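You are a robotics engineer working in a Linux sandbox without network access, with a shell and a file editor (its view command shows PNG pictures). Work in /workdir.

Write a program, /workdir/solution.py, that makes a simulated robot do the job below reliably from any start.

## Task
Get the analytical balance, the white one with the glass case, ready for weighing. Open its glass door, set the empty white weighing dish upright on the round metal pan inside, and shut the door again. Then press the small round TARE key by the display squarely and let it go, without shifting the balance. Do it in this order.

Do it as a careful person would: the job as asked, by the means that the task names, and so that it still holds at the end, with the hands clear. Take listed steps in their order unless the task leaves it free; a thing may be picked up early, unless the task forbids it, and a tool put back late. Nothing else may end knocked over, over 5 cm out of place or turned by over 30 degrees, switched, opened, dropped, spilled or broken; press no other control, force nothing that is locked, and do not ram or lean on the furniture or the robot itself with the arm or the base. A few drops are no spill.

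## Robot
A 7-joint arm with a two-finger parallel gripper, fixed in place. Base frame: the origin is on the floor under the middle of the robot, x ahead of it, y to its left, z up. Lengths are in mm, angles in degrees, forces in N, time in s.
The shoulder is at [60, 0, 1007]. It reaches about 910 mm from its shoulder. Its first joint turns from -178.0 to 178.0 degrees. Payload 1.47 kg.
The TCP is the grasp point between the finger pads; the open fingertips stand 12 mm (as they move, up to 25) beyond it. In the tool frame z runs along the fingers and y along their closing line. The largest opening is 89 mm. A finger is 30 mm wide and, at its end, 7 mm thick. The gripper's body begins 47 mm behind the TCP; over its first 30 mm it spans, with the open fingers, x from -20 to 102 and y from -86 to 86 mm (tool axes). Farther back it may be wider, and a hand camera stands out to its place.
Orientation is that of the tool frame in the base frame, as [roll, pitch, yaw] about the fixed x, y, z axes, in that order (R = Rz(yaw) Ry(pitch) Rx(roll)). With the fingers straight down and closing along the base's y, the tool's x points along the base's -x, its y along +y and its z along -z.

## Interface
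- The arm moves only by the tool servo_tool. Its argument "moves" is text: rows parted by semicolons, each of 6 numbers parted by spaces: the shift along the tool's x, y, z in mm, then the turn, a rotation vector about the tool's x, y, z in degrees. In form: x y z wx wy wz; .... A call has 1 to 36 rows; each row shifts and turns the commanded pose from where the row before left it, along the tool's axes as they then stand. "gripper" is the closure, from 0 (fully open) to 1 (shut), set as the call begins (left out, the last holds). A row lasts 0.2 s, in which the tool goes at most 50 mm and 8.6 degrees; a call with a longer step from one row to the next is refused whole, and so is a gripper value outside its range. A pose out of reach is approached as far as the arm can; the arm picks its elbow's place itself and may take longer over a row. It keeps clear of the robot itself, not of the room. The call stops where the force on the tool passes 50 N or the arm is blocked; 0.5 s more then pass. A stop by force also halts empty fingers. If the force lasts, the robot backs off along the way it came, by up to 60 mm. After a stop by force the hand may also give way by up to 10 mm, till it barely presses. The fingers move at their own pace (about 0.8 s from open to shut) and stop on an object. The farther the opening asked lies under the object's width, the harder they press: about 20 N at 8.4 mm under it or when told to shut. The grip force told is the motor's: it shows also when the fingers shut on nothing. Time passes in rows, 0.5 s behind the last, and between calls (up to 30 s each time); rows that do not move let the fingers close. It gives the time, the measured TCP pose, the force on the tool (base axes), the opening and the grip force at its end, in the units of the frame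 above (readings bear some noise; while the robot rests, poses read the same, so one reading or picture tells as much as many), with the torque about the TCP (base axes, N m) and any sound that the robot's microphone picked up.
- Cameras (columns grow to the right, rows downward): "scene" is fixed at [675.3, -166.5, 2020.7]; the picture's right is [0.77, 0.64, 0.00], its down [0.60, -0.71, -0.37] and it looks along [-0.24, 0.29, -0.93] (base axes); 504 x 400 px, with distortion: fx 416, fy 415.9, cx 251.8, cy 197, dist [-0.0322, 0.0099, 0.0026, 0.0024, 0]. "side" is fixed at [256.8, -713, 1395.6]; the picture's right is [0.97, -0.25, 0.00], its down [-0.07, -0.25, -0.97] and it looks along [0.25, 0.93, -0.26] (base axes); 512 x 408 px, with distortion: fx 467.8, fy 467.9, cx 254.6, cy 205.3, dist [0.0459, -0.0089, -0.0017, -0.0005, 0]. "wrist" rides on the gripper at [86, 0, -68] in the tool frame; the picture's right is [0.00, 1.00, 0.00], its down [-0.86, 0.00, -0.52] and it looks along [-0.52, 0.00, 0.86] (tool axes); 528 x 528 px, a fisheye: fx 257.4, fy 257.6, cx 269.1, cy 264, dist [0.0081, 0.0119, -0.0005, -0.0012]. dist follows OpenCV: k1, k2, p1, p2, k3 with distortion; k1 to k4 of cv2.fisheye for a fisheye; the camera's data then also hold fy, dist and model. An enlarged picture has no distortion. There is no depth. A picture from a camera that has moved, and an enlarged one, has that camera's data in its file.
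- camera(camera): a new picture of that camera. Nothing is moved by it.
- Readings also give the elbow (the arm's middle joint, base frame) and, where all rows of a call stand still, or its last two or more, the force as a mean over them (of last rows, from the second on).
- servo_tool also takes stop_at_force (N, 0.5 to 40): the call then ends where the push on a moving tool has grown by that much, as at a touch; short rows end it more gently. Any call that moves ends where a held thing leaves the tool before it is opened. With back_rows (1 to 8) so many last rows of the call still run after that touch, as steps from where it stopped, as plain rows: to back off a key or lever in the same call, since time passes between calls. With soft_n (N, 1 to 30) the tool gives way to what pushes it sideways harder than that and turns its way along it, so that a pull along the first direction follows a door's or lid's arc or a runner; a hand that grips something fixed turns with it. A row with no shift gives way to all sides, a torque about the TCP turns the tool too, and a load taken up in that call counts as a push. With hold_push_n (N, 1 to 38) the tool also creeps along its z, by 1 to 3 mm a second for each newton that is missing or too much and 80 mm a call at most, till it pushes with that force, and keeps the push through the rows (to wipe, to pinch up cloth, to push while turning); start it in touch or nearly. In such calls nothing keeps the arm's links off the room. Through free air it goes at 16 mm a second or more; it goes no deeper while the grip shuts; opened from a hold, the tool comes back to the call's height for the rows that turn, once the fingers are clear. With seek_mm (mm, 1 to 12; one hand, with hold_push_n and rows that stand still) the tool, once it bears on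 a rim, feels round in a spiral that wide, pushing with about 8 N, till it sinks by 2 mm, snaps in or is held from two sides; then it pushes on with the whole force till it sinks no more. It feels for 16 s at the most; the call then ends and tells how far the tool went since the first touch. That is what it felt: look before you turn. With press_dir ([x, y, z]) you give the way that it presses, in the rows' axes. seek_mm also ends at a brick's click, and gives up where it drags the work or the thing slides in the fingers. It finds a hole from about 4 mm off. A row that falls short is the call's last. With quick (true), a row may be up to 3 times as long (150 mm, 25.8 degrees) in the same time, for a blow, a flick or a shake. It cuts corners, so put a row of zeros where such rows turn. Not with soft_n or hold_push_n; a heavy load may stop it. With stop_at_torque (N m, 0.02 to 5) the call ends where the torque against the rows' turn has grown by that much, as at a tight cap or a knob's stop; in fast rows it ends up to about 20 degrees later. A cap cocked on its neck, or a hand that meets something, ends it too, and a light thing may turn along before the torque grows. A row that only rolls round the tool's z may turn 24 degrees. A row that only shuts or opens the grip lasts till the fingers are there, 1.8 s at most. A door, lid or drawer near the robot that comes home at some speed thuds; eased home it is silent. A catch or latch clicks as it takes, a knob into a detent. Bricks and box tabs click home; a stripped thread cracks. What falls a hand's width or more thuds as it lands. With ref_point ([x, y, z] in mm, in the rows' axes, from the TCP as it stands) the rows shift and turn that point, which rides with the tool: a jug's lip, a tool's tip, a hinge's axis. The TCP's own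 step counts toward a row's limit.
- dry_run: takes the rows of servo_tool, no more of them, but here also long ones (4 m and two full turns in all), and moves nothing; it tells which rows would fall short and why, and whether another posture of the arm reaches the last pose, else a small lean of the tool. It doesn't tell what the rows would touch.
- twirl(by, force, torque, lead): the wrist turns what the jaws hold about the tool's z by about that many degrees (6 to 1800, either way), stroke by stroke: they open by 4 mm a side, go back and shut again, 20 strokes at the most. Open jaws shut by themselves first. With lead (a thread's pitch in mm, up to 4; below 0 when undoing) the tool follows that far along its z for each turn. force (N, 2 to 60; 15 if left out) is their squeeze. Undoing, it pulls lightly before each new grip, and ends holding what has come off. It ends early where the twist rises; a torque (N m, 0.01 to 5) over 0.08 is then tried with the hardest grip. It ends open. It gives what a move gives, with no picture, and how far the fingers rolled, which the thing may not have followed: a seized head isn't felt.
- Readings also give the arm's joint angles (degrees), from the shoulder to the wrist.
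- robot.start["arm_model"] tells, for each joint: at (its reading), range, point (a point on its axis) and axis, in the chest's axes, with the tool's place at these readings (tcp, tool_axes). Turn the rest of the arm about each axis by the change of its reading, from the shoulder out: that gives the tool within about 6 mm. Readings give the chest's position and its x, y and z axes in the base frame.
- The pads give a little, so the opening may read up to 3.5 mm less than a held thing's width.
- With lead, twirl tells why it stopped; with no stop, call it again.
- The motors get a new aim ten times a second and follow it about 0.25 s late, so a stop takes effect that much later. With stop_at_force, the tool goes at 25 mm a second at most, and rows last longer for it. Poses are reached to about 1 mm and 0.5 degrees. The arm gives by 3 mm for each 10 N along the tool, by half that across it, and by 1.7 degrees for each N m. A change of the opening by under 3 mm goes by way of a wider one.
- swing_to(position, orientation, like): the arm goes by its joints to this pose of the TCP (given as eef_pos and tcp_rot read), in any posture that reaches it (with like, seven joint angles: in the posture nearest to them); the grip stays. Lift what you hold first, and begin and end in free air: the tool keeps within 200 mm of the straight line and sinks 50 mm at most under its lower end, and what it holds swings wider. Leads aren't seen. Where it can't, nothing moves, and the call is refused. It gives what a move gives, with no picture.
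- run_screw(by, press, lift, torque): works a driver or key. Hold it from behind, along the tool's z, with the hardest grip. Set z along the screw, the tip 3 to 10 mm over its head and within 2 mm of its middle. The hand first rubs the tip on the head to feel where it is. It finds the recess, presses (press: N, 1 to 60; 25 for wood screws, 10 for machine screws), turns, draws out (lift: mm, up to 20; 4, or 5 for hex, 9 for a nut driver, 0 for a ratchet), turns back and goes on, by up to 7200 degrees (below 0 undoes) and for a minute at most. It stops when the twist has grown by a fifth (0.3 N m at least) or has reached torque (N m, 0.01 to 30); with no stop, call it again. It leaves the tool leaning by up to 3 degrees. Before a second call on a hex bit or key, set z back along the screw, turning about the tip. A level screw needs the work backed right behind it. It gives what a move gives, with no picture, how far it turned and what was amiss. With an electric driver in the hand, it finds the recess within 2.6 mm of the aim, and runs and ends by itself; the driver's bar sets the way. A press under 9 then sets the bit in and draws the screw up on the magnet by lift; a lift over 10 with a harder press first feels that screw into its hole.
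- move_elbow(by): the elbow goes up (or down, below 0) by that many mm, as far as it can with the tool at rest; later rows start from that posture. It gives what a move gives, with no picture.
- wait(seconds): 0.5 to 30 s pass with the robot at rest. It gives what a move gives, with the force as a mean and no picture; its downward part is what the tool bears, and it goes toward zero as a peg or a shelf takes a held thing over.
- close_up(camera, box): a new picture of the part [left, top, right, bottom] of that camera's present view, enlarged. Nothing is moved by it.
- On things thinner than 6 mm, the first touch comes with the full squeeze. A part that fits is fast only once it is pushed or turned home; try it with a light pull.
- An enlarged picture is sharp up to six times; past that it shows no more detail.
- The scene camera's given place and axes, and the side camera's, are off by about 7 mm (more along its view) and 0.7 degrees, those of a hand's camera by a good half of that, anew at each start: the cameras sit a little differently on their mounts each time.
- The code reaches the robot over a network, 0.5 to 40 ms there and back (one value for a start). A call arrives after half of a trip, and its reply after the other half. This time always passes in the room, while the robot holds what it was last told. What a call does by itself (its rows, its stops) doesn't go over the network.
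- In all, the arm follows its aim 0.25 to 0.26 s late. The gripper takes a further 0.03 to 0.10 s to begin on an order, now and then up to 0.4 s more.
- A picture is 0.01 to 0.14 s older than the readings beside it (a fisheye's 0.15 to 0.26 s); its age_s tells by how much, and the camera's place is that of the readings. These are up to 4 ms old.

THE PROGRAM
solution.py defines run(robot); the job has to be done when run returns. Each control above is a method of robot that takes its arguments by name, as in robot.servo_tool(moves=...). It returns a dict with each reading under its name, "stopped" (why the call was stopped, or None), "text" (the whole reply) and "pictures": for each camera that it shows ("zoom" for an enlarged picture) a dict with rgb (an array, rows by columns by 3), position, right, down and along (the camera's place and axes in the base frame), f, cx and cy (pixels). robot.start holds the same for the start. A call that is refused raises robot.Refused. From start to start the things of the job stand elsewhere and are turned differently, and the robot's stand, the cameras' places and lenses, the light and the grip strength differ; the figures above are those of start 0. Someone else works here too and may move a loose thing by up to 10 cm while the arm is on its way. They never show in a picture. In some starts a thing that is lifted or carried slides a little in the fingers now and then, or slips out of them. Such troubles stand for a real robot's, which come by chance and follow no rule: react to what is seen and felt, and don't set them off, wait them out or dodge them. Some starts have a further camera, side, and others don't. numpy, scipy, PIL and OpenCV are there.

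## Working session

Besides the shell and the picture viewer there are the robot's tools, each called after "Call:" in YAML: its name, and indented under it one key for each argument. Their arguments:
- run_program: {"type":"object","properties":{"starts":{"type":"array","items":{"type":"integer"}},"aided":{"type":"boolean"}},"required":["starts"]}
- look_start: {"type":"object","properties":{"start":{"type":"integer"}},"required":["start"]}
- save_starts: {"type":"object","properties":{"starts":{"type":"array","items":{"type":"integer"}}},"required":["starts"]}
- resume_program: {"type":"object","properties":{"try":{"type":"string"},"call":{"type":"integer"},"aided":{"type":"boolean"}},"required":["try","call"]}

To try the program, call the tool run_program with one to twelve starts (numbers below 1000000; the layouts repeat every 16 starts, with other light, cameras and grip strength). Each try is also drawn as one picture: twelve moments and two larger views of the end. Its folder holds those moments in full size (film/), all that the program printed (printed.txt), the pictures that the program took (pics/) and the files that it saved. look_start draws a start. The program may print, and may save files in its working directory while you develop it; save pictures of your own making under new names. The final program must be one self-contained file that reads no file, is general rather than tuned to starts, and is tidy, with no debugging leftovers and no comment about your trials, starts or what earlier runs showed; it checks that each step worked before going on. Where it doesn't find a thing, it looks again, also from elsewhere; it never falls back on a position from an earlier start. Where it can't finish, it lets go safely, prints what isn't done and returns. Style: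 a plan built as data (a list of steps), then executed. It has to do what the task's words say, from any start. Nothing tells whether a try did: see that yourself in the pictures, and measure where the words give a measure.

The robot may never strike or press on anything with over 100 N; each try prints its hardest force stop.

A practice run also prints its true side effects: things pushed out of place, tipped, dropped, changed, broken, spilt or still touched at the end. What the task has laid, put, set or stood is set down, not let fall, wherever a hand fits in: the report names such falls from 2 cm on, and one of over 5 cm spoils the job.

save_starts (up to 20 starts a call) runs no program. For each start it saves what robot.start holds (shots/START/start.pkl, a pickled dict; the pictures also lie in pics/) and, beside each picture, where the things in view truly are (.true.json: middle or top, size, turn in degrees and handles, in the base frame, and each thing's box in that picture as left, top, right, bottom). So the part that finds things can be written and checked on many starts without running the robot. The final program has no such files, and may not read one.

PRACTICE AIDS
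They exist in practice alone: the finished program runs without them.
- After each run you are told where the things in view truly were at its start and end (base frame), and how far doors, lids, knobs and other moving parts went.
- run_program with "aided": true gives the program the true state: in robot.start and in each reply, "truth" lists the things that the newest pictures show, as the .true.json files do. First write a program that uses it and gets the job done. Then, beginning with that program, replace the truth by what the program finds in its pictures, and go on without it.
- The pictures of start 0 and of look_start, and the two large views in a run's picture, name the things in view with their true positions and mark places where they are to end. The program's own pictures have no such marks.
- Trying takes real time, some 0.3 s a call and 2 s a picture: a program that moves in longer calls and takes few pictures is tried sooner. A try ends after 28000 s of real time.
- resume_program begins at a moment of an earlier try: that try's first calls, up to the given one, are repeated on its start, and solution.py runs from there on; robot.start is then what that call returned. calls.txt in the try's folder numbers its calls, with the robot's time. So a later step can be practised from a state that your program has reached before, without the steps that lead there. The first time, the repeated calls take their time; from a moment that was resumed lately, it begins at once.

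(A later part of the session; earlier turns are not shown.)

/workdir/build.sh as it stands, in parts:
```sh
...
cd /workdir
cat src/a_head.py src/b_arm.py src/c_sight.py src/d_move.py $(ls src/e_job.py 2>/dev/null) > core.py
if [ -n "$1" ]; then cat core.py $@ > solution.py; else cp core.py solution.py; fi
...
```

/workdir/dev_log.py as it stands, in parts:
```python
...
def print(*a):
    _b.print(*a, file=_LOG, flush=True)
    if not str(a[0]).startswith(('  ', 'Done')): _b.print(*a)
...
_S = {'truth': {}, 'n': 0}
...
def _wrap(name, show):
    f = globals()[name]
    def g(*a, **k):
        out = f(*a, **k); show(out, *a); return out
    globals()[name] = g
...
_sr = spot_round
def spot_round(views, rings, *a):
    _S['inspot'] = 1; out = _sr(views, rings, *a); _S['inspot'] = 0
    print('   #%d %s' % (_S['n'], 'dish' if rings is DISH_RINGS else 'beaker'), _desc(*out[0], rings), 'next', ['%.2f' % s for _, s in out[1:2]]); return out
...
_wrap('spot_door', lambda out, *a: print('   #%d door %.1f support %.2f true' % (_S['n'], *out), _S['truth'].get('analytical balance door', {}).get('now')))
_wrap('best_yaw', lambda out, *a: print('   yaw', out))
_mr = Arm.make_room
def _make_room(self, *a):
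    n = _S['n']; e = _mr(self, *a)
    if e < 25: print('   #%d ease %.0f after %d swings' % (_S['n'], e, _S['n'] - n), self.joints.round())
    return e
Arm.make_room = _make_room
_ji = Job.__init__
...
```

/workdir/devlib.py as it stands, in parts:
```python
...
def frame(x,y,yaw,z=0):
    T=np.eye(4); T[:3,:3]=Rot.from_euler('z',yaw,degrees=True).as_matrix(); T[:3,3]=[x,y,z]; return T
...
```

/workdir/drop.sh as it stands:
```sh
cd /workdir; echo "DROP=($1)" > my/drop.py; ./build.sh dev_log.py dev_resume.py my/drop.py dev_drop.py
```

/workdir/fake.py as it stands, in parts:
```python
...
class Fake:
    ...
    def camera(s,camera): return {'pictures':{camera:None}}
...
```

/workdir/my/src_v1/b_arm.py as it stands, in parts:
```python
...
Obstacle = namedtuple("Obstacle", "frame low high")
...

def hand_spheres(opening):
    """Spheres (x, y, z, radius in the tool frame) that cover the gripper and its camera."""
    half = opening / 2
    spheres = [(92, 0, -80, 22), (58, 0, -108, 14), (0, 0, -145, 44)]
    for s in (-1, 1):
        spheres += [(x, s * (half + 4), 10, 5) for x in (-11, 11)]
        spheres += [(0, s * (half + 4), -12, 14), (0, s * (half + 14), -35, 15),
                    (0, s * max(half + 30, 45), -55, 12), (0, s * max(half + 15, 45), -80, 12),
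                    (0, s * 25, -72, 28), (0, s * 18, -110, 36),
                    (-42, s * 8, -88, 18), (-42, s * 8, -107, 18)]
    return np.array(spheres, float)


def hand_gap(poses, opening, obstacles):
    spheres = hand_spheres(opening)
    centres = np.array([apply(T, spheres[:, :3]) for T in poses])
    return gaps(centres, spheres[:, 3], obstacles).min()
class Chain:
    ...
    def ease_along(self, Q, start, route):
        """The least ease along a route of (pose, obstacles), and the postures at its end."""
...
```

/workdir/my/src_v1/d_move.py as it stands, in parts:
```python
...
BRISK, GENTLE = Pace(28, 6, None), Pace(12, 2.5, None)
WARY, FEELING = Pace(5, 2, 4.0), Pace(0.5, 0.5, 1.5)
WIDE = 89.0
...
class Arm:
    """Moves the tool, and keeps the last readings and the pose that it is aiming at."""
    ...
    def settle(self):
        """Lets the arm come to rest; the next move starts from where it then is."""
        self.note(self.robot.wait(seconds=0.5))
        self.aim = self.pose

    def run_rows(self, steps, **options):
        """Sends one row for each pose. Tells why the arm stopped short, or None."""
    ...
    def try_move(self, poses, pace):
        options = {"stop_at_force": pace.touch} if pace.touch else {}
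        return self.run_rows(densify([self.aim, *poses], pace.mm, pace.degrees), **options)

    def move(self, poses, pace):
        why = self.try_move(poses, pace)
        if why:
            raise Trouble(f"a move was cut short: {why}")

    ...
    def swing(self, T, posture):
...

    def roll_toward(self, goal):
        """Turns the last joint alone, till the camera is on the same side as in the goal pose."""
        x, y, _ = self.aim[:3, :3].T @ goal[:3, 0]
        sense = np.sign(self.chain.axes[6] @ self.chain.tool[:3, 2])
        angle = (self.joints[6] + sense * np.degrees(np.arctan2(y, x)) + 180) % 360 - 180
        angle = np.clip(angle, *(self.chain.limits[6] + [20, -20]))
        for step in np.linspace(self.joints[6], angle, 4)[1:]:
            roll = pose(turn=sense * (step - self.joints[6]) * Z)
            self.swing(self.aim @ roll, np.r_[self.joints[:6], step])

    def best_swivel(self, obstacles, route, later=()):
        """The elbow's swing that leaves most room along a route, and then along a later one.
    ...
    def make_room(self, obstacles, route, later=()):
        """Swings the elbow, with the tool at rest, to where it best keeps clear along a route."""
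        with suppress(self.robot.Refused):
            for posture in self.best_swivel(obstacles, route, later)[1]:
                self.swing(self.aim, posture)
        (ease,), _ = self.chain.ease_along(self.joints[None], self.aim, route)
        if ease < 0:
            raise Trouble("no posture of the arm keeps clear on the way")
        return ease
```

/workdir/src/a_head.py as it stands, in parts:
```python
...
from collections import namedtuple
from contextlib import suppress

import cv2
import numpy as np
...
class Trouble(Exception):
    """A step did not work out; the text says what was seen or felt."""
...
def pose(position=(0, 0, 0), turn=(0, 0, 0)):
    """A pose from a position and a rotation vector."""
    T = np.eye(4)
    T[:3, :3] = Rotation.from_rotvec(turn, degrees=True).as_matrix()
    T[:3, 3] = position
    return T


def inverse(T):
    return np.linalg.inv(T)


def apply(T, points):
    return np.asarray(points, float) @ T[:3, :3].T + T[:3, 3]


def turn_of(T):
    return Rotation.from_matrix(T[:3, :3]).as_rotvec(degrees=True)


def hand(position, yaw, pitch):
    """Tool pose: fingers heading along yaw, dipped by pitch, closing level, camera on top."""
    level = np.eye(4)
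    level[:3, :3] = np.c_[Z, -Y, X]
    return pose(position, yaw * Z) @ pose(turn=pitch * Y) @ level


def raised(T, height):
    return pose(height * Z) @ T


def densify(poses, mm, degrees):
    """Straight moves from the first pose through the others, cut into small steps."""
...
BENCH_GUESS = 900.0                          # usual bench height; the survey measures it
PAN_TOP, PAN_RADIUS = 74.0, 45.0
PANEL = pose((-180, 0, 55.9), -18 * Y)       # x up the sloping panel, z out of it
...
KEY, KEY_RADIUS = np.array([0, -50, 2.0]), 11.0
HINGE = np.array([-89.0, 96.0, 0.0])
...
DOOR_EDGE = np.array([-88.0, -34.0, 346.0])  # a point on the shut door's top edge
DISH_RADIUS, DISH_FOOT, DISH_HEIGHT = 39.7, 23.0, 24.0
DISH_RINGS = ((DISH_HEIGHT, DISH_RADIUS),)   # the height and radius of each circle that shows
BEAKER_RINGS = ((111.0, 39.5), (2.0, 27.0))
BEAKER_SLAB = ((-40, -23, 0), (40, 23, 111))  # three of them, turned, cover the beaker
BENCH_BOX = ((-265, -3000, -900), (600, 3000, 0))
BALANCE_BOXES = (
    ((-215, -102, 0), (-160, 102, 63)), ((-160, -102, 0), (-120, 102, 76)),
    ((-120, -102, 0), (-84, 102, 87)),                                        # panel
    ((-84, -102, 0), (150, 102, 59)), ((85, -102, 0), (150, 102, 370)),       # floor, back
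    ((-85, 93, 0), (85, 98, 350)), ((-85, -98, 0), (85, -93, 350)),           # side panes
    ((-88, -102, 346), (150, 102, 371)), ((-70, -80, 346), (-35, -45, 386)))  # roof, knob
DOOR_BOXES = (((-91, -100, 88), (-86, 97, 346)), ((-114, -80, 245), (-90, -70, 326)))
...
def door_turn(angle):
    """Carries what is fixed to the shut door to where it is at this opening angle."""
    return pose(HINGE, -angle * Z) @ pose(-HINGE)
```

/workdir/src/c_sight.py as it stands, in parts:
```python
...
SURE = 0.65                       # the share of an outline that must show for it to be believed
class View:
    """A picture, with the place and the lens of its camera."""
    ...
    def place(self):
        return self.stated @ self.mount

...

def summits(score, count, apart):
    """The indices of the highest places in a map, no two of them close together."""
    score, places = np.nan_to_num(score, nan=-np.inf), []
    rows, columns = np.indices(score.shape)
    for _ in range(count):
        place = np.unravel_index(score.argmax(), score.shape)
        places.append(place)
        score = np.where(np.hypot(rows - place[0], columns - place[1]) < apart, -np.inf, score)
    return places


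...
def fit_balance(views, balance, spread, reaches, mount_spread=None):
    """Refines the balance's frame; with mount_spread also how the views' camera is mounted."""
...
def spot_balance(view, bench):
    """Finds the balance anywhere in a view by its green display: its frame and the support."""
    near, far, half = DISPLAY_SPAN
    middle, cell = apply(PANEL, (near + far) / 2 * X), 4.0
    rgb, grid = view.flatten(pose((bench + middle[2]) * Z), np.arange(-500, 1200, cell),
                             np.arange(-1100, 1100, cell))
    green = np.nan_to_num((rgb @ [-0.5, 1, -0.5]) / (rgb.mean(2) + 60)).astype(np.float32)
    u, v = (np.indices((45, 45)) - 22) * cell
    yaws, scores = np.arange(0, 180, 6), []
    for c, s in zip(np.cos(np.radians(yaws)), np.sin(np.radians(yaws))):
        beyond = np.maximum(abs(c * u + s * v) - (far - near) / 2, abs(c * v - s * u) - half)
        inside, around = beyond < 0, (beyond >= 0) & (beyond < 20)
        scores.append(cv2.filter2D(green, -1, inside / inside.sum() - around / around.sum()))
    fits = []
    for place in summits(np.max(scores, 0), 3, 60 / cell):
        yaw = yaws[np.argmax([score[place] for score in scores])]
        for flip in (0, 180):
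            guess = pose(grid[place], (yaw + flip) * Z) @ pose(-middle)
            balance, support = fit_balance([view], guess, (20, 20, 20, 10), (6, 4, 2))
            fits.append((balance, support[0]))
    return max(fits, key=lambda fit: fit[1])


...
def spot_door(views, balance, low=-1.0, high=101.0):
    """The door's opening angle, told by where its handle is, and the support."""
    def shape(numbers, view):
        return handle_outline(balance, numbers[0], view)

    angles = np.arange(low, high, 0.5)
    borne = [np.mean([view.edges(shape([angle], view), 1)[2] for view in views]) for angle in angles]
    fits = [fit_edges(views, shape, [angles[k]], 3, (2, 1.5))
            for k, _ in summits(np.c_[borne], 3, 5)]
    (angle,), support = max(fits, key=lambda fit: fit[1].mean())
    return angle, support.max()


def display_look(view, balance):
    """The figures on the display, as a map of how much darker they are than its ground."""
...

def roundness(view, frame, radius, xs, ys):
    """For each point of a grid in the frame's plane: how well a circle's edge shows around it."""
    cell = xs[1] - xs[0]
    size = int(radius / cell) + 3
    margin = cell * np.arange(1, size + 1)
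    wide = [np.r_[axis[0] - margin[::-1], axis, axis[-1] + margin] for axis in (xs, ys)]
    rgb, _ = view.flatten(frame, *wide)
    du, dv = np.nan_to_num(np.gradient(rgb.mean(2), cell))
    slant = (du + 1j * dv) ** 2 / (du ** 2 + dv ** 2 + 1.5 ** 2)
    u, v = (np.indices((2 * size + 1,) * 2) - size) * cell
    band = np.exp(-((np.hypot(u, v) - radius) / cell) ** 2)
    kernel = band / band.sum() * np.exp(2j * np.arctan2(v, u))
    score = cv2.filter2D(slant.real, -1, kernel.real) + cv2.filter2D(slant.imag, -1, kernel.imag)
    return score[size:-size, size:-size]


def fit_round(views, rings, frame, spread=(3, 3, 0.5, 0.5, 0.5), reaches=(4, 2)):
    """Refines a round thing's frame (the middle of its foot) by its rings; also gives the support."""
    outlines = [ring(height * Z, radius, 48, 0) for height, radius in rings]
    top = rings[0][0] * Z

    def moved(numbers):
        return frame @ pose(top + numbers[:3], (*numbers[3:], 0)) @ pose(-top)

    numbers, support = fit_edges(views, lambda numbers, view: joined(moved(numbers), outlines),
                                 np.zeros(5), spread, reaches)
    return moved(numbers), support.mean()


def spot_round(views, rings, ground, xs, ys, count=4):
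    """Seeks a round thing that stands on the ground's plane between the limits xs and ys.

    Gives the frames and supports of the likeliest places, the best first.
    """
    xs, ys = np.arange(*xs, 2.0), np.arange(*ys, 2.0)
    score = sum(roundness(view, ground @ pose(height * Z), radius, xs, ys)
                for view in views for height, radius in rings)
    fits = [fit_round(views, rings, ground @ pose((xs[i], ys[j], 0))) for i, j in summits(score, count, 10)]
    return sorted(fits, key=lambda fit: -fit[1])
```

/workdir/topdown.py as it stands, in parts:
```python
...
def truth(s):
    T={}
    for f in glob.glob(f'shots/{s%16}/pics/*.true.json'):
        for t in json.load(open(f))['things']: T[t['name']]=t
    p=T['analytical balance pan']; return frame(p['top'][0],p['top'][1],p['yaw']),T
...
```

```bash
cd /workdir && cat > src/e_job.py <<'EOF'
# ---------------------------------------------------------------- the job's poses and state

STANDBY = hand((-230, -60, 400), 0, 50)
HIGH_RIGHT = hand((-210, -190, 385), 15, 45)
FROM_RIGHT = hand((-200, -160, 260), 35, 38)
INSPECT = hand((-215, -30, 230), 0, 48)
SURVEY = (FROM_RIGHT, hand((-200, 50, 250), -35, 42), hand((-200, -40, 240), 0, 66), INSPECT)
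HOVER = 145.0                                # a height that clears the dish and the beaker
LANES = (-152.0, -230.0)                     # along these the hand passes in front of the case


def hovering(T):
    return raised(T, max(0.0, HOVER - T[2, 3]))


def in_lane(T, lane):
    return pose(min(0.0, lane - T[0, 3]) * X) @ T


def holds_dish(arm):
    return DISH_OPENING + 2 < arm.opening < 2 * DISH_RADIUS + 4


class Job:
    """What is known of the scene. Its moves take poses in the balance's frame."""

    def __init__(self, robot):
        self.robot, self.arm = robot, Arm(robot)
        self.mount = np.eye(4)               # the wrist camera's offset from its stated place
        self.balance = None                  # the balance's frame, in the base frame
        self.door = 0.0                      # the door's opening angle
        self.beakers = []                    # frames of what may be a beaker, in the base frame
        self.held = None                     # the held dish's frame, in the tool's frame
        self.trail = []                      # poses that it has come through since the grasp
        self.way_out = []                    # poses that lead the empty hand back to free air
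        self.free_opening = WIDE             # the opening with which it goes that way
        self.empty_look = self.loaded_look = None       # the display, before and with the dish

    def look(self, camera="wrist"):
        self.arm.settle()
        picture = self.robot.camera(camera=camera)["pictures"][camera]
        return View(picture, self.mount if camera == "wrist" else np.eye(4))

    def here(self):
        return inverse(self.balance) @ self.arm.aim

    def obstacles(self, door=None):
        leaf = self.balance @ door_turn(self.door if door is None else door)
        return ([Obstacle(self.balance, *box) for box in (BENCH_BOX, *BALANCE_BOXES)]
                + [Obstacle(self.balance @ PANEL, *PANEL_BOX)]
                + [Obstacle(leaf, *box) for box in DOOR_BOXES]
                + [Obstacle(beaker @ pose(turn=angle * Z), *BEAKER_SLAB)
                   for beaker in self.beakers for angle in (0, 60, 120)])

    def route(self, poses, door=None):
        obstacles = self.obstacles(door)
        return [(self.balance @ T, obstacles) for T in poses]

    def room(self, poses, bench=True):
        """The least gap between the hand, with what it holds, and anything else along a way."""
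        steps = [self.balance @ T for T in densify(poses, 10, 4)]
        obstacles = self.obstacles()[0 if bench else 1:]
        return hand_gap(steps, hand_spheres(self.arm.opening, self.held), obstacles)

    def way_to(self, goal):
        """The first clear way for the hand: straight, round the front of the case, or higher."""
        here, ways = self.here(), []
        for a, b in ((here, goal), (hovering(here), hovering(goal))):
            detours = [()]
            for lane in LANES:
                start, end = in_lane(a, lane), in_lane(b, lane)
                detours += [(end,), (start,), (start, end)]
            ways += [[a, *detour, b, goal] for detour in detours]
        rooms = np.minimum([self.room([here, *way]) for way in ways], 15)
        if rooms.max() < 0:
            raise Trouble("there is no clear way for the hand")
        return ways[np.argmax(rooms > rooms.max() - 1)]

    def prepare(self, route, later=()):
        self.arm.make_room(self.obstacles(), route, later)

    def go(self, poses, pace=BRISK):
        for T in poses:
            if not np.allclose(self.here(), T, atol=0.01):
                if self.held is not None:
                    self.trail.append(self.here())
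                self.arm.move([self.balance @ T], pace)

    def travel(self, goal, later=(), pace=BRISK):
        """Goes to the goal by a clear way, with the elbow set for it and for the later poses."""
        way = self.way_to(goal)
        self.prepare(self.route(way), self.route(later))
        self.go(way, pace)

    def withdraw(self):
        while self.way_out:
            self.go(self.way_out[:1], GENTLE)
            del self.way_out[0]

    def let_go(self):
        """Puts a held dish back where it was, opens the hand and takes it out to free air."""
        arm = self.arm
        arm.settle()
        if self.held is not None:
            while holds_dish(arm) and len(self.trail) > 1:
                arm.move([self.balance @ self.trail.pop()], GENTLE)
            if holds_dish(arm):
                arm.try_move([self.balance @ T for T in self.trail], WARY)
                arm.grip(WIDE)
            self.held = None
            self.go([hovering(self.here())], GENTLE)
        arm.grip(self.free_opening)
        self.withdraw()
        if self.balance is not None:
            self.travel(STANDBY)

    def watch_balance(self, view):
        """Makes sure that the balance is where it was; if it is not, notes where it is now."""
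        balance, (support,) = fit_balance([view], self.balance, (5, 5, 0.3, 2), (5, 3, 2))
        if support < SURE:
            balance, support = spot_balance(view, self.balance[2, 3])
        if support < SURE:
            raise Trouble("the balance is not seen")
        corners = [(-180, -100, 60), (-180, 100, 60), (0, 0, PAN_TOP)]
        if abs(apply(balance, corners) - apply(self.balance, corners)).max() > 3:
            self.balance = balance
            raise Trouble("the balance is no longer where it was")


# ---------------------------------------------------------------- finding the balance

def find_balance(job):
    """Looks through the cameras as they are, then with the arm turned to either side."""
    arm, pictures = job.arm, job.robot.start["pictures"]
    views = [View(picture) for picture in pictures.values()]
    arm.move([raised(arm.aim, max(0.0, BENCH_GUESS + 420 - arm.aim[2, 3]))], BRISK)
    for heading in (-50, 0, 50, None):
        balance, support = best_of(spot_balance(view, BENCH_GUESS) for view in views)
        if support >= SURE:
            job.balance = balance
            return
        if heading is not None:
            arm.turn_base(heading)
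            views = [job.look(camera) for camera in pictures]
    raise Trouble("no camera shows the balance's display")


def survey_balance(job):
    """Views from several sides fix both the balance's frame and the wrist camera's mount."""
    job.arm.grip(WIDE)
    job.arm.roll_toward(job.balance @ STANDBY)
    job.travel(STANDBY)
    views = [job.look()]
    balance, support = spot_balance(views[0], job.balance[2, 3])
    if support < SURE:
        find_balance(job)
        raise Trouble("the balance is not where it was first seen")
    job.balance = balance
    job.prepare(job.route(SURVEY))
    for T in SURVEY:
        job.go([T])
        views.append(job.look())
    balance, support = fit_balance(views, balance, (10, 10, 10, 3), (14, 9, 5, 3, 2, 2),
                                   mount_spread=(5, 5, 7, 0.5, 0.5, 0.5))
    if np.sort(support)[1] < SURE:
        raise Trouble("the views of the balance do not agree")
    job.balance, job.mount = balance, views[0].mount
    job.empty_look = display_look(views[-1], balance)
    angle, support = spot_door(views, balance)
    job.door = angle if angle > 2 * DOOR_LATCHED and support >= SURE else 0.0


# ---------------------------------------------------------------- the door

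DOOR_HOME, DOOR_AJAR, DOOR_WIDE = -1.5, 42.0, 98.0      # the handle serves between the first two
DOOR_LATCHED = 1.0                           # a door that is seen at a smaller angle is shut
GIVE = 0.15                                  # mm that the arm yields for each newton


def to_handle(angle):
    """Poses that lead from above to a grip on the handle, with the door at this angle."""
    way = (hand((-170, -75, 385), 0.8 * angle, 48), hand((-160, -75, 292), 0, 55),
           hand((-122, -75, 292), 0, 55))
    return [door_turn(angle) @ T for T in way]


def to_edge(angle):
    """Poses that bring the fingers down astride the door's top edge.

    The hand keeps its heading there, so the arm need not follow the door round toward its mast.
    """
    spot = pose(apply(door_turn(angle), DOOR_EDGE), 20 * Z)
    return [spot @ hand((-5.7, 0, height), 0, 45) for height in (46, 13)]


# A way to have the door: its poses, the opening on the way, the one while it is led, the range in
# which the opening must then read, and the angle by which the door trails the hand.
Hold = namedtuple("Hold", "poses loose tight reads play")
HANDLE_HOLD = Hold(to_handle, 34, 0, (4, 14), 0.0)
EDGE_HOLD = Hold(to_edge, 50, 23, (19, 28), 1.2)


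def lead_door(job, hold, goal):
    """Takes the door, leads it round its hinge to the goal angle and lets it go.

    Between stretches the hand gives way to what the hinge does not take. The last stretch is slow
    and ends at a touch; it is taken up once more if that comes early.
    """
    arm, angle, relief = job.arm, job.door, np.zeros(3)
    sense = np.sign(goal - angle)
    end = goal + sense * hold.play
    free = max(abs(end - angle) - 4.5, 0)
    stops = [*(angle + sense * np.linspace(0, free, int(np.ceil(free / 12)) + 1))[1:], end]

    def having(angle):
        return job.balance @ pose(door_turn(angle)[:3, :3] @ relief) @ hold.poses(angle)[-1]

    def way_out(angle):
        return hold.poses(angle)[-2::-1]

    *way_in, grasp = hold.poses(angle)
    job.travel(STANDBY)
    job.watch_balance(job.look())
    job.prepare(job.route(way_in)
                + [(having(stop), job.obstacles(stop)) for stop in (angle, *stops)]
                + job.route([*way_out(end), STANDBY], goal))
    arm.grip(hold.loose)
    job.go(way_in)
    job.way_out, job.free_opening = way_out(angle), hold.loose
    arm.settle()
    job.go([grasp], WARY)
    arm.settle()
    unloaded = arm.force
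    arm.grip(hold.tight)
    for stop in (*stops, end):
        if not hold.reads[0] < arm.opening < hold.reads[1]:
            raise Trouble(f"the fingers are {arm.opening:.0f} mm apart, so not on the door")
        load = (job.balance @ door_turn(angle))[:3, :3].T @ (arm.force - unloaded)
        if np.linalg.norm(load) > 15:
            raise Trouble(f"the door resists with {np.linalg.norm(load):.0f} N")
        relief += GIVE * load * (0, 1, 1) * (abs(load) > 2)
        angles = np.linspace(angle, stop, 28 if stop == end else 8)
        guard = {"stop_at_force": 3.5} if stop == end else {}
        why = arm.run_rows([having(step) for step in angles[1:]], **guard)
        angle = min(angles, key=lambda step: np.linalg.norm(having(step) - arm.aim))
        job.door, job.way_out = max(0.0, angle - sense * hold.play), way_out(angle)
        if why and not guard:
            raise Trouble(f"the door's swing was cut short: {why}")
        if guard and abs(end - angle) < 1.8:
            break
    arm.grip(hold.loose)
    job.withdraw()
    job.go([STANDBY])


def open_door(job):
    if job.door < DOOR_AJAR - 5:
        lead_door(job, HANDLE_HOLD, DOOR_AJAR)
    lead_door(job, EDGE_HOLD, DOOR_WIDE)


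def shut_door(job):
    if job.door > DOOR_AJAR + 5:
        lead_door(job, EDGE_HOLD, DOOR_AJAR)
    lead_door(job, HANDLE_HOLD, DOOR_HOME)


def see_door(job):
    """Looks at the handle from two sides, and goes by what it sees if that is not as expected."""
    views = []
    for T in (STANDBY, HIGH_RIGHT):
        job.travel(T)
        views.append(job.look())
    job.watch_balance(views[0])
    angle, support = spot_door(views, job.balance, job.door - 3, job.door + 3)
    if support < 0.5:
        angle, support = spot_door(views, job.balance)
    if support < 0.5:
        raise Trouble("the door's handle is not seen")
    if angle < DOOR_LATCHED:
        job.door = 0.0
    elif job.door < DOOR_LATCHED or abs(angle - job.door) > 1:
        job.door = angle


def check_open(job):
    see_door(job)
    if job.door < DOOR_WIDE - 4:
        raise Trouble(f"the door is open by only {job.door:.0f} degrees")


def check_shut(job):
    see_door(job)
    if job.door > 0:
        raise Trouble(f"the door is still open by {job.door:.0f} degrees")


# ---------------------------------------------------------------- the dish

DISH_OPENING, GRIP_HEIGHT = 70.0, 26.0       # the opening asked; the TCP over the dish's foot
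PITCHES = (50.0, 40.0, 30.0)                 # of the fingers against the dish, the best first
LIFT = 34.0                                  # takes the fingertips clear of the rim

# The way of the dish's foot, low over what lies under it: beside the panel, before the case, over
# its sill, inside it, over the pan.
CARRY = ((-142, -175, 87), (-142, 0, 87), (-109, 0, 98), (-55, 0, 98), (0, 0, 98))

# Where the dish is sought: the hand's poses for looking, the heights and the limits in x and y of
# the place, and how far the dish may be off that guess and tilt (mm in x, y, z; degrees).
Search = namedtuple("Search", "lookouts heights xs ys spread")
ON_BENCH = (0,), (-250, 300), (-800, 800), (3, 3, 0.5, 0.5, 0.5)
ON_BALANCE = range(52, 90, 6), (-190, 60), (-90, 90), (5, 5, 5, 15, 15)
SEARCHES = (Search((HIGH_RIGHT, hand((-230, -160, 300), -25, 50)), *ON_BENCH),
            Search((FROM_RIGHT, INSPECT, STANDBY), *ON_BALANCE),
            Search((hand((-200, -330, 260), -20, 50), hand((-120, -300, 260), 10, 35)), *ON_BENCH),
            Search((hand((-230, -60, 400), 35, 40), STANDBY), *ON_BENCH))


def seek_dish(job):
    """Finds the dish's frame, and any beaker, looking from more places till it does."""
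    for search in SEARCHES:
        views = []
        for lookout in search.lookouts:
            job.travel(lookout)
            views.append(job.look())
        if not job.beakers or search is SEARCHES[0]:
            beakers = spot_round(views, BEAKER_RINGS, job.balance, *ON_BENCH[1:], count=5)
            job.beakers = [beaker for beaker, support in beakers if support >= 0.6]
        dish, support = best_of(fit for height in search.heights for fit in spot_round(
            views, DISH_RINGS, raised(job.balance, height), search.xs, search.ys, search.spread))
        if support >= SURE:
            return dish
    raise Trouble("the dish is not seen")


def see_dish_near(job, dish):
    """Looks at the dish anew from where the hand is; it may have been moved."""
    view = job.look()
    stayed, support = fit_round([view], DISH_RINGS, dish)
    if support >= SURE:
        return stayed
    moved, rival = best_of(spot_round([view], DISH_RINGS, dish, (-130, 130), (-130, 130)))
    if rival >= SURE:
        return moved
    if support < 0.5:
        raise Trouble("the dish is no longer where it was")
    return stayed


def stands_on_pan(job, dish):
    local = inverse(job.balance) @ dish
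    return (np.linalg.norm(local[:2, 3]) < PAN_RADIUS - DISH_FOOT - 7
            and abs(local[2, 3] - PAN_TOP) < 4 and local[2, 2] > np.cos(np.radians(8)))


def carrying(held, foot):
    """The hand's pose, heading into the case, that has the held dish's foot at this place."""
    dip = np.degrees(np.arcsin(-held[2, 2]))
    T = hand((0, 0, 0), 0, np.clip(dip, PITCHES[1], PITCHES[0]))
    return pose(np.add(foot, DISH_HEIGHT * Z) - apply(T @ held, DISH_HEIGHT * Z)) @ T


def best_grip(job, dish):
    """The hand's pose in the dish's frame that leaves most room to the hand and the arm."""
    options = []
    for pitch in PITCHES:
        for yaw in range(-75, 91, 15):
            grip = hand(GRIP_HEIGHT * Z, yaw, pitch)
            grasp = inverse(job.balance) @ dish @ grip
            room = job.room([hovering(grasp), grasp], bench=False)
            if room > 1:
                merit = min(room, 30) - 0.1 * abs(yaw + 10) - 2 * (PITCHES[0] - pitch)
                options.append((merit, grip, grasp))
    for _, grip, grasp in sorted(options, key=lambda option: -option[0]):
        with suppress(Trouble):
            route = job.route([*job.way_to(hovering(grasp)), grasp])
            if job.arm.best_swivel(job.obstacles(), route)[0] > 10:
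                return grip
    raise Trouble("there is no room for the hand at the dish")


def reach_for_dish(job, dish):
    """Brings the open fingers down on either side of the rim, looking at it on the way.

    Gives where the dish was last seen, and whether the fingers are now at it.
    """
    grip = best_grip(job, dish)

    def grasp():
        return inverse(job.balance) @ dish @ grip

    way = job.way_to(hovering(grasp()))
    job.prepare(job.route([*way, grasp()]),
                job.route([carrying(inverse(grip), foot) for foot in rest_of_carry(grasp())]))
    job.go(way[:-2])
    job.go(way[-2:], GENTLE)
    job.way_out = [hovering(grasp())]
    for slack, lift, pace in ((10, LIFT, GENTLE), (4, 0, WARY), (4, None, None)):
        aimed, dish = dish, see_dish_near(job, dish)
        if np.linalg.norm(dish[:3, 3] - aimed[:3, 3]) > slack:
            job.withdraw()
            return dish, False
        if pace:
            job.go([raised(grasp(), lift)], pace)
    return dish, True


def pick_dish(job, dish):
    arm = job.arm
    for _ in range(4):
        dish, at_it = reach_for_dish(job, dish)
        if at_it:
            break
    else:
        raise Trouble("the dish does not stay where it is seen")
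    arm.grip(DISH_OPENING)
    if not holds_dish(arm):
        raise Trouble(f"the fingers are {arm.opening:.0f} mm apart, so not on the dish")
    job.held, job.trail, job.way_out = inverse(arm.pose) @ dish, [], []
    job.go([raised(job.here(), LIFT if job.here()[2, 3] < 60 else 15)], GENTLE)


def see_dish_in_hand(job):
    """Looks at how the dish sits between the fingers; it may have slid."""
    view, fits = job.look(), []
    if not holds_dish(job.arm):
        raise Trouble("the dish has left the fingers")
    for ahead, up in product((0, 10, -10), (0, -8, 8)):
        guess = raised(job.arm.pose @ pose(ahead * Z) @ job.held, up)
        fits.append(fit_round([view], DISH_RINGS, guess, (5, 5, 5, 5, 5), (20, 10, 5, 2)))
        if fits[-1][1] >= SURE:
            break
    dish, support = best_of(fits)
    if support < 0.4:
        raise Trouble("the dish does not show between the fingers")
    job.held = inverse(job.arm.pose) @ dish


def rest_of_carry(T):
    """The part of the dish's way that lies ahead of a hand at this pose."""
    x, y, _ = T[:3, 3]
    return CARRY if abs(y) > 102 else CARRY[1:] if x < HINGE[0] else CARRY[-1:]


def place_dish(job):
    arm, feet = job.arm, rest_of_carry(job.here())

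    def way():
        return [carrying(job.held, foot) for foot in feet]

    job.travel(way()[0], way()[1:], GENTLE)
    if len(feet) > 1:
        see_dish_in_hand(job)
        job.prepare(job.route(way()))
        if job.room(way()) < 0:
            raise Trouble("the dish sits too far askew in the fingers to enter the case")
        job.go(way()[:-1], GENTLE)
        job.go(way()[-1:], WARY)
    see_dish_in_hand(job)
    down = carrying(job.held, PAN_TOP * Z)
    job.go([raised(down, 10)], WARY)
    arm.settle()
    arm.try_move([job.balance @ raised(down, -1)], FEELING)
    if not holds_dish(arm):
        raise Trouble("the dish has left the fingers")
    job.held = None
    job.way_out = [raised(job.here(), LIFT), in_lane(raised(job.here(), LIFT), LANES[0])]
    arm.grip(WIDE)
    job.withdraw()


def load_dish(job):
    job.free_opening = WIDE
    job.arm.grip(WIDE)
    dish = seek_dish(job)
    if not stands_on_pan(job, dish):
        pick_dish(job, dish)
        place_dish(job)


def check_loaded(job):
    job.travel(INSPECT)
    view = job.look()
    pan = raised(job.balance, PAN_TOP)
    dish, support = best_of(spot_round([view], DISH_RINGS, pan, (-50, 50), (-50, 50)))
    if support < SURE or not stands_on_pan(job, dish):
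        raise Trouble("the dish is not seen standing in the middle of the pan")
    job.loaded_look = display_look(view, job.balance)


# ---------------------------------------------------------------- the TARE key

FINGERTIP = 25.0                             # beyond the TCP, with the fingers shut


def over_key(gap):
    """The pose with the shut fingers square to the key, their tips this far from it."""
    return hand(apply(PANEL, KEY + (FINGERTIP + gap) * Z), 0, 90 + turn_of(PANEL)[1])


def press_tare(job):
    arm = job.arm
    job.travel(INSPECT)
    job.watch_balance(job.look())
    job.prepare(job.route([over_key(45), over_key(0), over_key(45), INSPECT]))
    arm.grip(0)
    job.go([over_key(45)])
    job.way_out, job.free_opening = [over_key(45)], 0.0
    arm.settle()
    job.go([over_key(5)], WARY)
    arm.settle()
    press, back = np.linspace(4, -8, 10), (0, 8)
    arm.run_rows([job.balance @ over_key(gap) for gap in (*press, *back)],
                 stop_at_force=4.0, back_rows=len(back))
    job.withdraw()
    job.go([INSPECT])
    arm.grip(WIDE)


def check_tared(job):
    look = display_look(job.look(), job.balance)
    if not np.nanmean((look - job.empty_look) ** 2) < np.nanmean((look - job.loaded_look) ** 2):
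        raise Trouble("the display has not gone back to zero")


def stand_back(job):
    job.travel(STANDBY)


# ---------------------------------------------------------------- the plan

Step = namedtuple("Step", "name actions tries")

PLAN = [
    Step("find the balance", (find_balance,), 2),
    Step("measure where the balance stands", (survey_balance,), 3),
    Step("open the glass door", (open_door, check_open), 4),
    Step("set the dish on the pan", (load_dish, check_loaded), 8),
    Step("shut the glass door", (shut_door, check_shut), 4),
    Step("press TARE", (press_tare, check_tared), 3),
    Step("take the hand clear", (stand_back,), 2),
]


def attempt(job, name, actions):
    """Runs the actions and tells whether they all worked out; prints why if they did not."""
    try:
        for action in actions:
            action(job)
    except (Trouble, job.robot.Refused) as trouble:
        print(f"Could not {name}: {trouble}.")
        return False
    return True


def carry_out(job, step):
    for _ in range(step.tries):
        if attempt(job, step.name, step.actions):
            return True
        if not any(attempt(job, "back away", [Job.let_go]) for _ in range(3)):
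            break
    return False


def run(robot):
    job = Job(robot)
    for number, step in enumerate(PLAN):
        if not carry_out(job, step):
            print("Not done:", "; ".join(left.name for left in PLAN[number:]) + ".")
            return
        print(f"Done: {step.name}.")
EOF
python3 - <<'EOF'
def edit(p,*pairs):
    s=open(p).read()
    for a,b in pairs:
        assert s.count(a)==1,(p,s.count(a),a)
        s=s.replace(a,b)
    open(p,'w').write(s)
edit('src/a_head.py',
 ("from contextlib import suppress\n","from contextlib import suppress\nfrom itertools import product\n"),
 ('''BALANCE_BOXES = (
    ((-215, -102, 0), (-160, 102, 63)), ((-160, -102, 0), (-120, 102, 76)),
    ((-120, -102, 0), (-84, 102, 87)),                                        # panel
    ((-84, -102, 0), (150, 102, 59)), ((85, -102, 0), (150, 102, 370)),       # floor, back
''','''PANEL_BOX = ((-22, -102, -30), (99, 102, 0))                                  # in its own frame
BALANCE_BOXES = (
    ((-215, -102, 0), (150, 102, 49)), ((-38, -38, 0), (38, 38, PAN_TOP)),    # base, pan
    ((-160, -102, 0), (150, 102, 59)), ((85, -102, 0), (150, 102, 370)),      # floor, back
'''))
edit('src/b_arm.py',
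 ('''def hand_spheres(opening):
    """Spheres (x, y, z, radius in the tool frame) that cover the gripper and its camera."""
''','''def hand_spheres(opening, held=None):
    """Spheres (x, y, z, radius in the tool frame) over the gripper, its camera and a held dish."""
'''),
 ('''    return np.array(spheres, float)


def hand_gap(poses, opening, obstacles):
    spheres = hand_spheres(opening)
''','''    if held is not None:
        spheres += [(*apply(held @ pose(turn=angle * Z), (28, 0, 12)), 12)
                    for angle in range(0, 360, 30)]
    return np.array(spheres, float)


def hand_gap(poses, spheres, obstacles):
'''))
edit('src/c_sight.py',
 ('''def summits(''','''def best_of(fits):
    """Of pairs of a result and its support, the one with the most support."""
    return max(fits, key=lambda fit: np.mean(fit[1]))


def summits('''),
 ("    return max(fits, key=lambda fit: fit[1])\n","    return best_of(fits)\n"),
 ("    (angle,), support = max(fits, key=lambda fit: fit[1].mean())","    (angle,), support = best_of(fits)"),
 ("def fit_round(views, rings, frame, spread=(3, 3, 0.5, 0.5, 0.5), reaches=(4, 2)):","def fit_round(views, rings, frame, spread=STANDING, reaches=(4, 2)):"),
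 ("def spot_round(views, rings, ground, xs, ys, count=4):","def spot_round(views, rings, ground, xs, ys, spread=STANDING, count=4):"),
 ("the likeliest places, the best first.","the likeliest places."),
 ('''    fits = [fit_round(views, rings, ground @ pose((xs[i], ys[j], 0))) for i, j in summits(score, count, 10)]
    return sorted(fits, key=lambda fit: -fit[1])
''','''    return [fit_round(views, rings, ground @ pose((xs[i], ys[j], 0)), spread)
            for i, j in summits(score, count, 10)]
'''),
 ('''def roundness(''','''# How far a round thing may be off the guess: mm in x, y and z, degrees of tilt about x and y.
STANDING, ASKEW = (3, 3, 0.5, 0.5, 0.5), (5, 5, 5, 15, 15)


def roundness('''))
edit('src/d_move.py',
 ('''    def roll_toward(''','''    def turn_base(self, angle):
        """Turns the first joint alone, to this reading."""
        shoulder = self.chain.points[0]
        turn = pose(shoulder, (angle - self.joints[0]) * Z) @ pose(-shoulder)
        self.swing(turn @ self.aim, np.r_[angle, self.joints[1:]])

    def roll_toward('''),
 ('''            raise Trouble("no posture of the arm keeps clear on the way")
        return ease
''','''            raise Trouble("no posture of the arm keeps clear on the way")
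'''))
edit('src/e_job.py',
 ("(-800, 800), (3, 3, 0.5, 0.5, 0.5)","(-800, 800), STANDING"),("(-90, 90), (5, 5, 5, 15, 15)","(-90, 90), ASKEW"),
 ("the place, and how far the dish may be off that guess and tilt (mm in x, y, z; degrees).","the place, and how it may lie there."))
edit('dev_log.py',
 ("n = _S['n']; e = _mr(self, *a)","n = _S['n']; _mr(self, *a); e = self.chain.ease_along(self.joints[None], self.aim, a[1])[0][0]"),
 ("    return e\n",""),
 ("_wrap('best_yaw', lambda out, *a: print('   yaw', out))","_wrap('best_grip', lambda out, *a: print('   grip yaw %.0f pitch %.0f' % (np.degrees(np.arctan2(out[1, 2], out[0, 2])), np.degrees(np.arcsin(-out[2, 2])))))"),
 ("def spot_round(views, rings, *a):\n    _S['inspot'] = 1; out = _sr(views, rings, *a);","def spot_round(views, rings, *a, **k):\n    _S['inspot'] = 1; out = sorted(_sr(views, rings, *a, **k), key=lambda f: -f[1]);"))
EOF
./build.sh; cat fake.py
```

```text
"""kinematic stand-in for the robot, with vision stubbed by the truth: checks the planner only"""
import core, pickle, sys, time
from core import *
from topdown import truth
np.set_printoptions(precision=0,suppress=True,linewidth=200)
class Fake:
    class Refused(Exception): pass
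    def __init__(s,st):
        s.start=st; s.ch=Chain(st); s.q=np.array(st['joint angles']); s.op=89; s.T=s.ch.forward(s.q[None])[0][0]; s.job=None; s.worst={}; s.tag=''; s.calls=0; s.swings=0
    def rep(s):
        T=s.ch.forward(s.q[None])[0][0]; s.calls+=1
        return {'eef_pos':T[:3,3],'tcp_rot':Rotation.from_matrix(T[:3,:3]).as_euler('xyz',degrees=True),'joint angles':s.q,'force':[0,0,0],'opening':s.op,'stopped':None,'text':''}
    def log(s):
        j=s.job
        if j is None or j.balance is None: return
        L=inverse(j.balance)@s.T; ang=None
        if 'door' in s.tag and s.op<24:
            ang=min(np.arange(0,100,1.),key=lambda a:np.linalg.norm(apply(door_turn(a),[-122,-75,292] if s.op==8 else [-88,-34,359])-L[:3,3])) if len(j.way_out) else None
        O=j.obstacles(ang)
        e=s.ch.ease(s.q[None],s.T,O)[0]
        O=[o for o in O[1:] if not(('door' in s.tag) and (o.low==DOOR_BOXES[1][0] or (o.low==DOOR_BOXES[0][0] and s.op<51)))]
        if 'tare' in s.tag: O=O[3:]
        h=hand_gap([s.T],s.op,O)
        w=s.worst.setdefault(s.tag,[999,999]); w[0]=min(w[0],e); w[1]=min(w[1],h)
    def wait(s,seconds): return s.rep()
    def camera(s,camera): return {'pictures':{camera:None}}
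    def swing_to(s,position,orientation,like):
        s.swings+=1; T=pose(position); T[:3,:3]=Rotation.from_euler('xyz',orientation,degrees=True).as_matrix(); s.T=T
        s.q=s.ch.reach(np.array([like]),T,5)[0]; s.log(); return s.rep()
    def servo_tool(s,moves,gripper=None,**kw):
        if gripper is not None:
            s.op=89*(1-gripper)
            if gripper==1 and 'door' in s.tag: s.op=8
            if abs(s.op-DISH_OPENING)<.1: s.op=78
        for r in moves.split(';'):
            v=np.array(r.split(),float); assert np.linalg.norm(v[:3])<=50 and np.linalg.norm(v[3:])<=8.6
            s.T=s.T@pose(v[:3],v[3:]); s.q=s.ch.reach(s.q[None],s.T,3)[0]; s.log()
        return s.rep()
def one(s,shift=(0,0),dB=None,verbose=True):
    st=pickle.load(open(f'shots/{s}/start.pkl','rb')); B,T=truth(s); B=raised(B,900)
    dish=pose(np.array(T['weighing dish']['centre'])-12*Z+[*shift,0]); beak=[pose(np.array(t['centre'])*[1,1,0]+900*Z) for k,t in T.items() if 'beaker' in k]
    if dB is not None: B=dB@B; dish=dB@dish; beak=[dB@b for b in beak]
    r=Fake(st); job=r.job=Job(r)
    class V:
        mount=np.eye(4)
        def __init__(s,*a): pass
    core.View=V; core.spot_balance=lambda v,b:(B,1); core.fit_balance=lambda v,*a:(B,np.ones(len(v))); core.display_look=lambda *a:np.array([1. if r.tag=='check_loaded' else 0])
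    core.spot_door=lambda *a:(job.door,1)
    core.spot_rings=lambda views,frame,radius,xs,ys,n:[(raised(b,111),1) for b in beak] if radius==BEAKER_RADIUS else [(raised(dish,24),1)]
    core.fit_dish=lambda views,d,*a:(raised(B,74),1) if r.tag=='check_loaded' else (d,1)
    t=time.time(); out=''
    for step in PLAN:
        for a in step.actions:
            for f in ([pick_dish,place_dish] if a is load_dish else [a]):
                r.tag=f.__name__
                try: f(job)
                except Trouble as e: print(s,shift,'TROUBLE',r.tag,e,r.q); return
    print('%2d'%s,shift,' '.join('%s %d/%d'%(k.replace('_door','').replace('_dish','').replace('check_','c').replace('_balance',''),*v) for k,v in r.worst.items()),'calls',r.calls,'swings',r.swings,'%.0fs'%(time.time()-t),flush=True)
if __name__=='__main__':
    for s in range(int(sys.argv[1]),int(sys.argv[2])): one(s)
```

```bash
cd /workdir && python3 - <<'EOF'
s=open('fake.py').read()
i=s.index('def one(')
s=s[:i]+'''BEAK={2:(-153,-380),5:(-82,-506),0:(-82,-526),1:(-82,-472),11:(-49,-381),12:(-149,-380),13:(-47,-381),14:(-82,-425),3:(-22,-381),4:(-78,-484),6:(40,-380),7:(-80,-529),8:(-82,-533),9:(26,-381),10:(-80,-514),15:(-80,-450)}
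def one(s,local=None,shift=(0,0),only=None):
    st=pickle.load(open(f'shots/{s}/start.pkl','rb')); B,T=truth(s); B=raised(B,900)
    dish=B@pose((*(apply(inverse(B),T['weighing dish']['centre'])[:2]+shift),0)) if local is None else B@local
    beak=[B@pose((*BEAK[s],0))]
    r=Fake(st); job=r.job=Job(r)
    class V:
        mount=np.eye(4)
        def __init__(s,*a): pass
    core.View=V; core.spot_balance=lambda v,b:(B,1); core.fit_balance=lambda v,*a,**k:(B,np.ones(len(v))); core.display_look=lambda *a:np.array([1. if r.tag=='check_loaded' else 0])
    core.spot_door=lambda *a:(job.door,1)
    def spot(views,rings,ground,*a,**k):
        if rings is BEAKER_RINGS: return [(b,1) for b in beak]
        if r.tag=='check_loaded': return [(raised(B,74),1)]
        return [(dish,1 if (ground[2,3]>920)==(dish[2,3]>920) else 0)]
    core.spot_round=spot; core.fit_round=lambda views,rings,d,*a:(d,1)
    grips=[]
    def bg(*a):
        g=_bg(*a); grips.append('yaw %.0f p%.0f'%(np.degrees(np.arctan2(g[1,2],g[0,2])),np.degrees(np.arcsin(-g[2,2])))); return g
    core.best_grip=bg
    def pl(job): r.tag='place'; _pl(job)
    core.place_dish=pl
    t=time.time(); out=''
    for step in PLAN[:only]:
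        for f in step.actions:
            r.tag=f.__name__
            try: f(job)
            except Trouble as e: return '%2d TROUBLE %s %s %s'%(s,r.tag,e,grips)
    return '%2d '%s+' '.join('%s %d/%d'%(k.replace('_door','').replace('_dish','').replace('check_','c').replace('_balance',''),*v) for k,v in r.worst.items() if only is None or k in('load_dish','place'))+' %s calls %d swings %d held-swings %d'%(grips[0],r.calls,r.swings,r.hs)
_bg=core.best_grip; _pl=core.place_dish
if __name__=='__main__':
    from multiprocessing import Pool
    print('\\n'.join(Pool(2).map(one,range(int(sys.argv[1]),int(sys.argv[2])))))
'''
s=s.replace("s.calls=0;","s.calls=0; s.hs=0;").replace("s.swings+=1;","s.swings+=1; s.hs+=s.job.held is not None;")
s=s.replace("if 'tare' in s.tag: O=O[3:]","if 'tare' in s.tag: O=[o for o in O if o.low!=PANEL_BOX[0]]")
s=s.replace("h=hand_gap([s.T],s.op,O)","h=hand_gap([s.T],hand_spheres(s.op),O)")
open('fake.py','w').write(s)
EOF
export OMP_NUM_THREADS=1; time python3 fake.py 0 16
```

```text
 0 survey 49/29 open 76/11 copen 143/116 load 75/51 place 28/6 cloaded 56/27 shut 64/8 cshut 139/112 press_tare 64/7 stand_back 77/83 yaw -15 p50 calls 133 swings 7 held-swings 1
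 1 survey 66/29 open 83/11 copen 127/116 load 74/42 place 28/6 cloaded 78/27 shut 79/8 cshut 135/112 press_tare 79/7 stand_back 107/83 yaw -15 p50 calls 129 swings 3 held-swings 0
 2 survey 44/29 open 36/11 copen 65/116 load 58/39 place 28/6 cloaded 77/27 shut 37/8 cshut 115/112 press_tare 79/7 stand_back 102/83 yaw -60 p50 calls 146 swings 20 held-swings 0
 3 survey 52/29 open 69/11 copen 126/116 load 34/22 place 28/6 cloaded 44/27 shut 67/8 cshut 145/112 press_tare 51/7 stand_back 65/83 yaw 75 p50 calls 135 swings 8 held-swings 1
 4 survey 41/29 open 42/11 copen 74/116 load 54/51 place 28/6 cloaded 73/27 shut 79/8 cshut 102/112 press_tare 79/7 stand_back 97/83 yaw -15 p50 calls 150 swings 24 held-swings 0
 5 survey 52/29 open 49/11 copen 79/116 load 60/72 place 28/6 cloaded 66/27 shut 73/8 cshut 94/112 press_tare 79/7 stand_back 98/83 yaw -15 p50 calls 149 swings 23 held-swings 0
 6 survey 43/29 open 69/11 copen 153/116 load 95/45 place 28/6 cloaded 40/19 shut 78/8 cshut 124/112 press_tare 63/7 stand_back 76/83 yaw -15 p50 calls 137 swings 11 held-swings 0
 7 survey 49/29 open 67/11 copen 149/116 load 96/64 place 28/6 cloaded 44/27 shut 73/8 cshut 155/112 press_tare 57/7 stand_back 70/83 yaw -15 p50 calls 131 swings 5 held-swings 0
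 8 survey 44/29 open 70/11 copen 134/116 load 96/31 place 28/6 cloaded 59/27 shut 79/8 cshut 142/112 press_tare 67/7 stand_back 79/83 yaw 60 p50 calls 137 swings 11 held-swings 0
 9 survey 44/29 open 80/11 copen 58/116 load 58/79 place 28/6 cloaded 63/27 shut 79/8 cshut 115/112 press_tare 77/7 stand_back 91/83 yaw -15 p50 calls 141 swings 15 held-swings 0
10 survey 51/29 open 83/11 copen 74/116 load 74/56 place 28/6 cloaded 64/27 shut 79/8 cshut 117/112 press_tare 78/7 stand_back 92/83 yaw -15 p50 calls 141 swings 15 held-swings 0
11 survey 40/29 open 36/11 copen 84/116 load 59/44 place 22/6 cloaded 78/27 shut 37/8 cshut 113/112 press_tare 79/7 stand_back 95/83 yaw -15 p50 calls 152 swings 26 held-swings 10
12 survey 20/29 open 75/11 copen 87/116 load 57/31 place 28/6 cloaded 72/27 shut 47/8 cshut 107/112 press_tare 79/7 stand_back 97/83 yaw 30 p50 calls 152 swings 26 held-swings 10
13 survey 42/29 open 70/11 copen 76/116 load 76/69 place 28/6 cloaded 74/27 shut 40/8 cshut 109/112 press_tare 79/7 stand_back 97/83 yaw -15 p50 calls 153 swings 27 held-swings 13
14 survey 53/29 open 83/11 copen 45/116 load 45/41 place 28/6 cloaded 78/27 shut 79/8 cshut 88/112 press_tare 79/7 stand_back 104/83 yaw -15 p50 calls 142 swings 16 held-swings 0
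15 survey 78/29 open 83/11 copen 131/116 load 96/33 place 28/6 cloaded 76/27 shut 79/8 cshut 123/112 press_tare 79/7 stand_back 95/83 yaw 15 p50 calls 129 swings 3 held-swings 0
real	2m41.566s
user	5m14.984s
sys	0m0.337s
```

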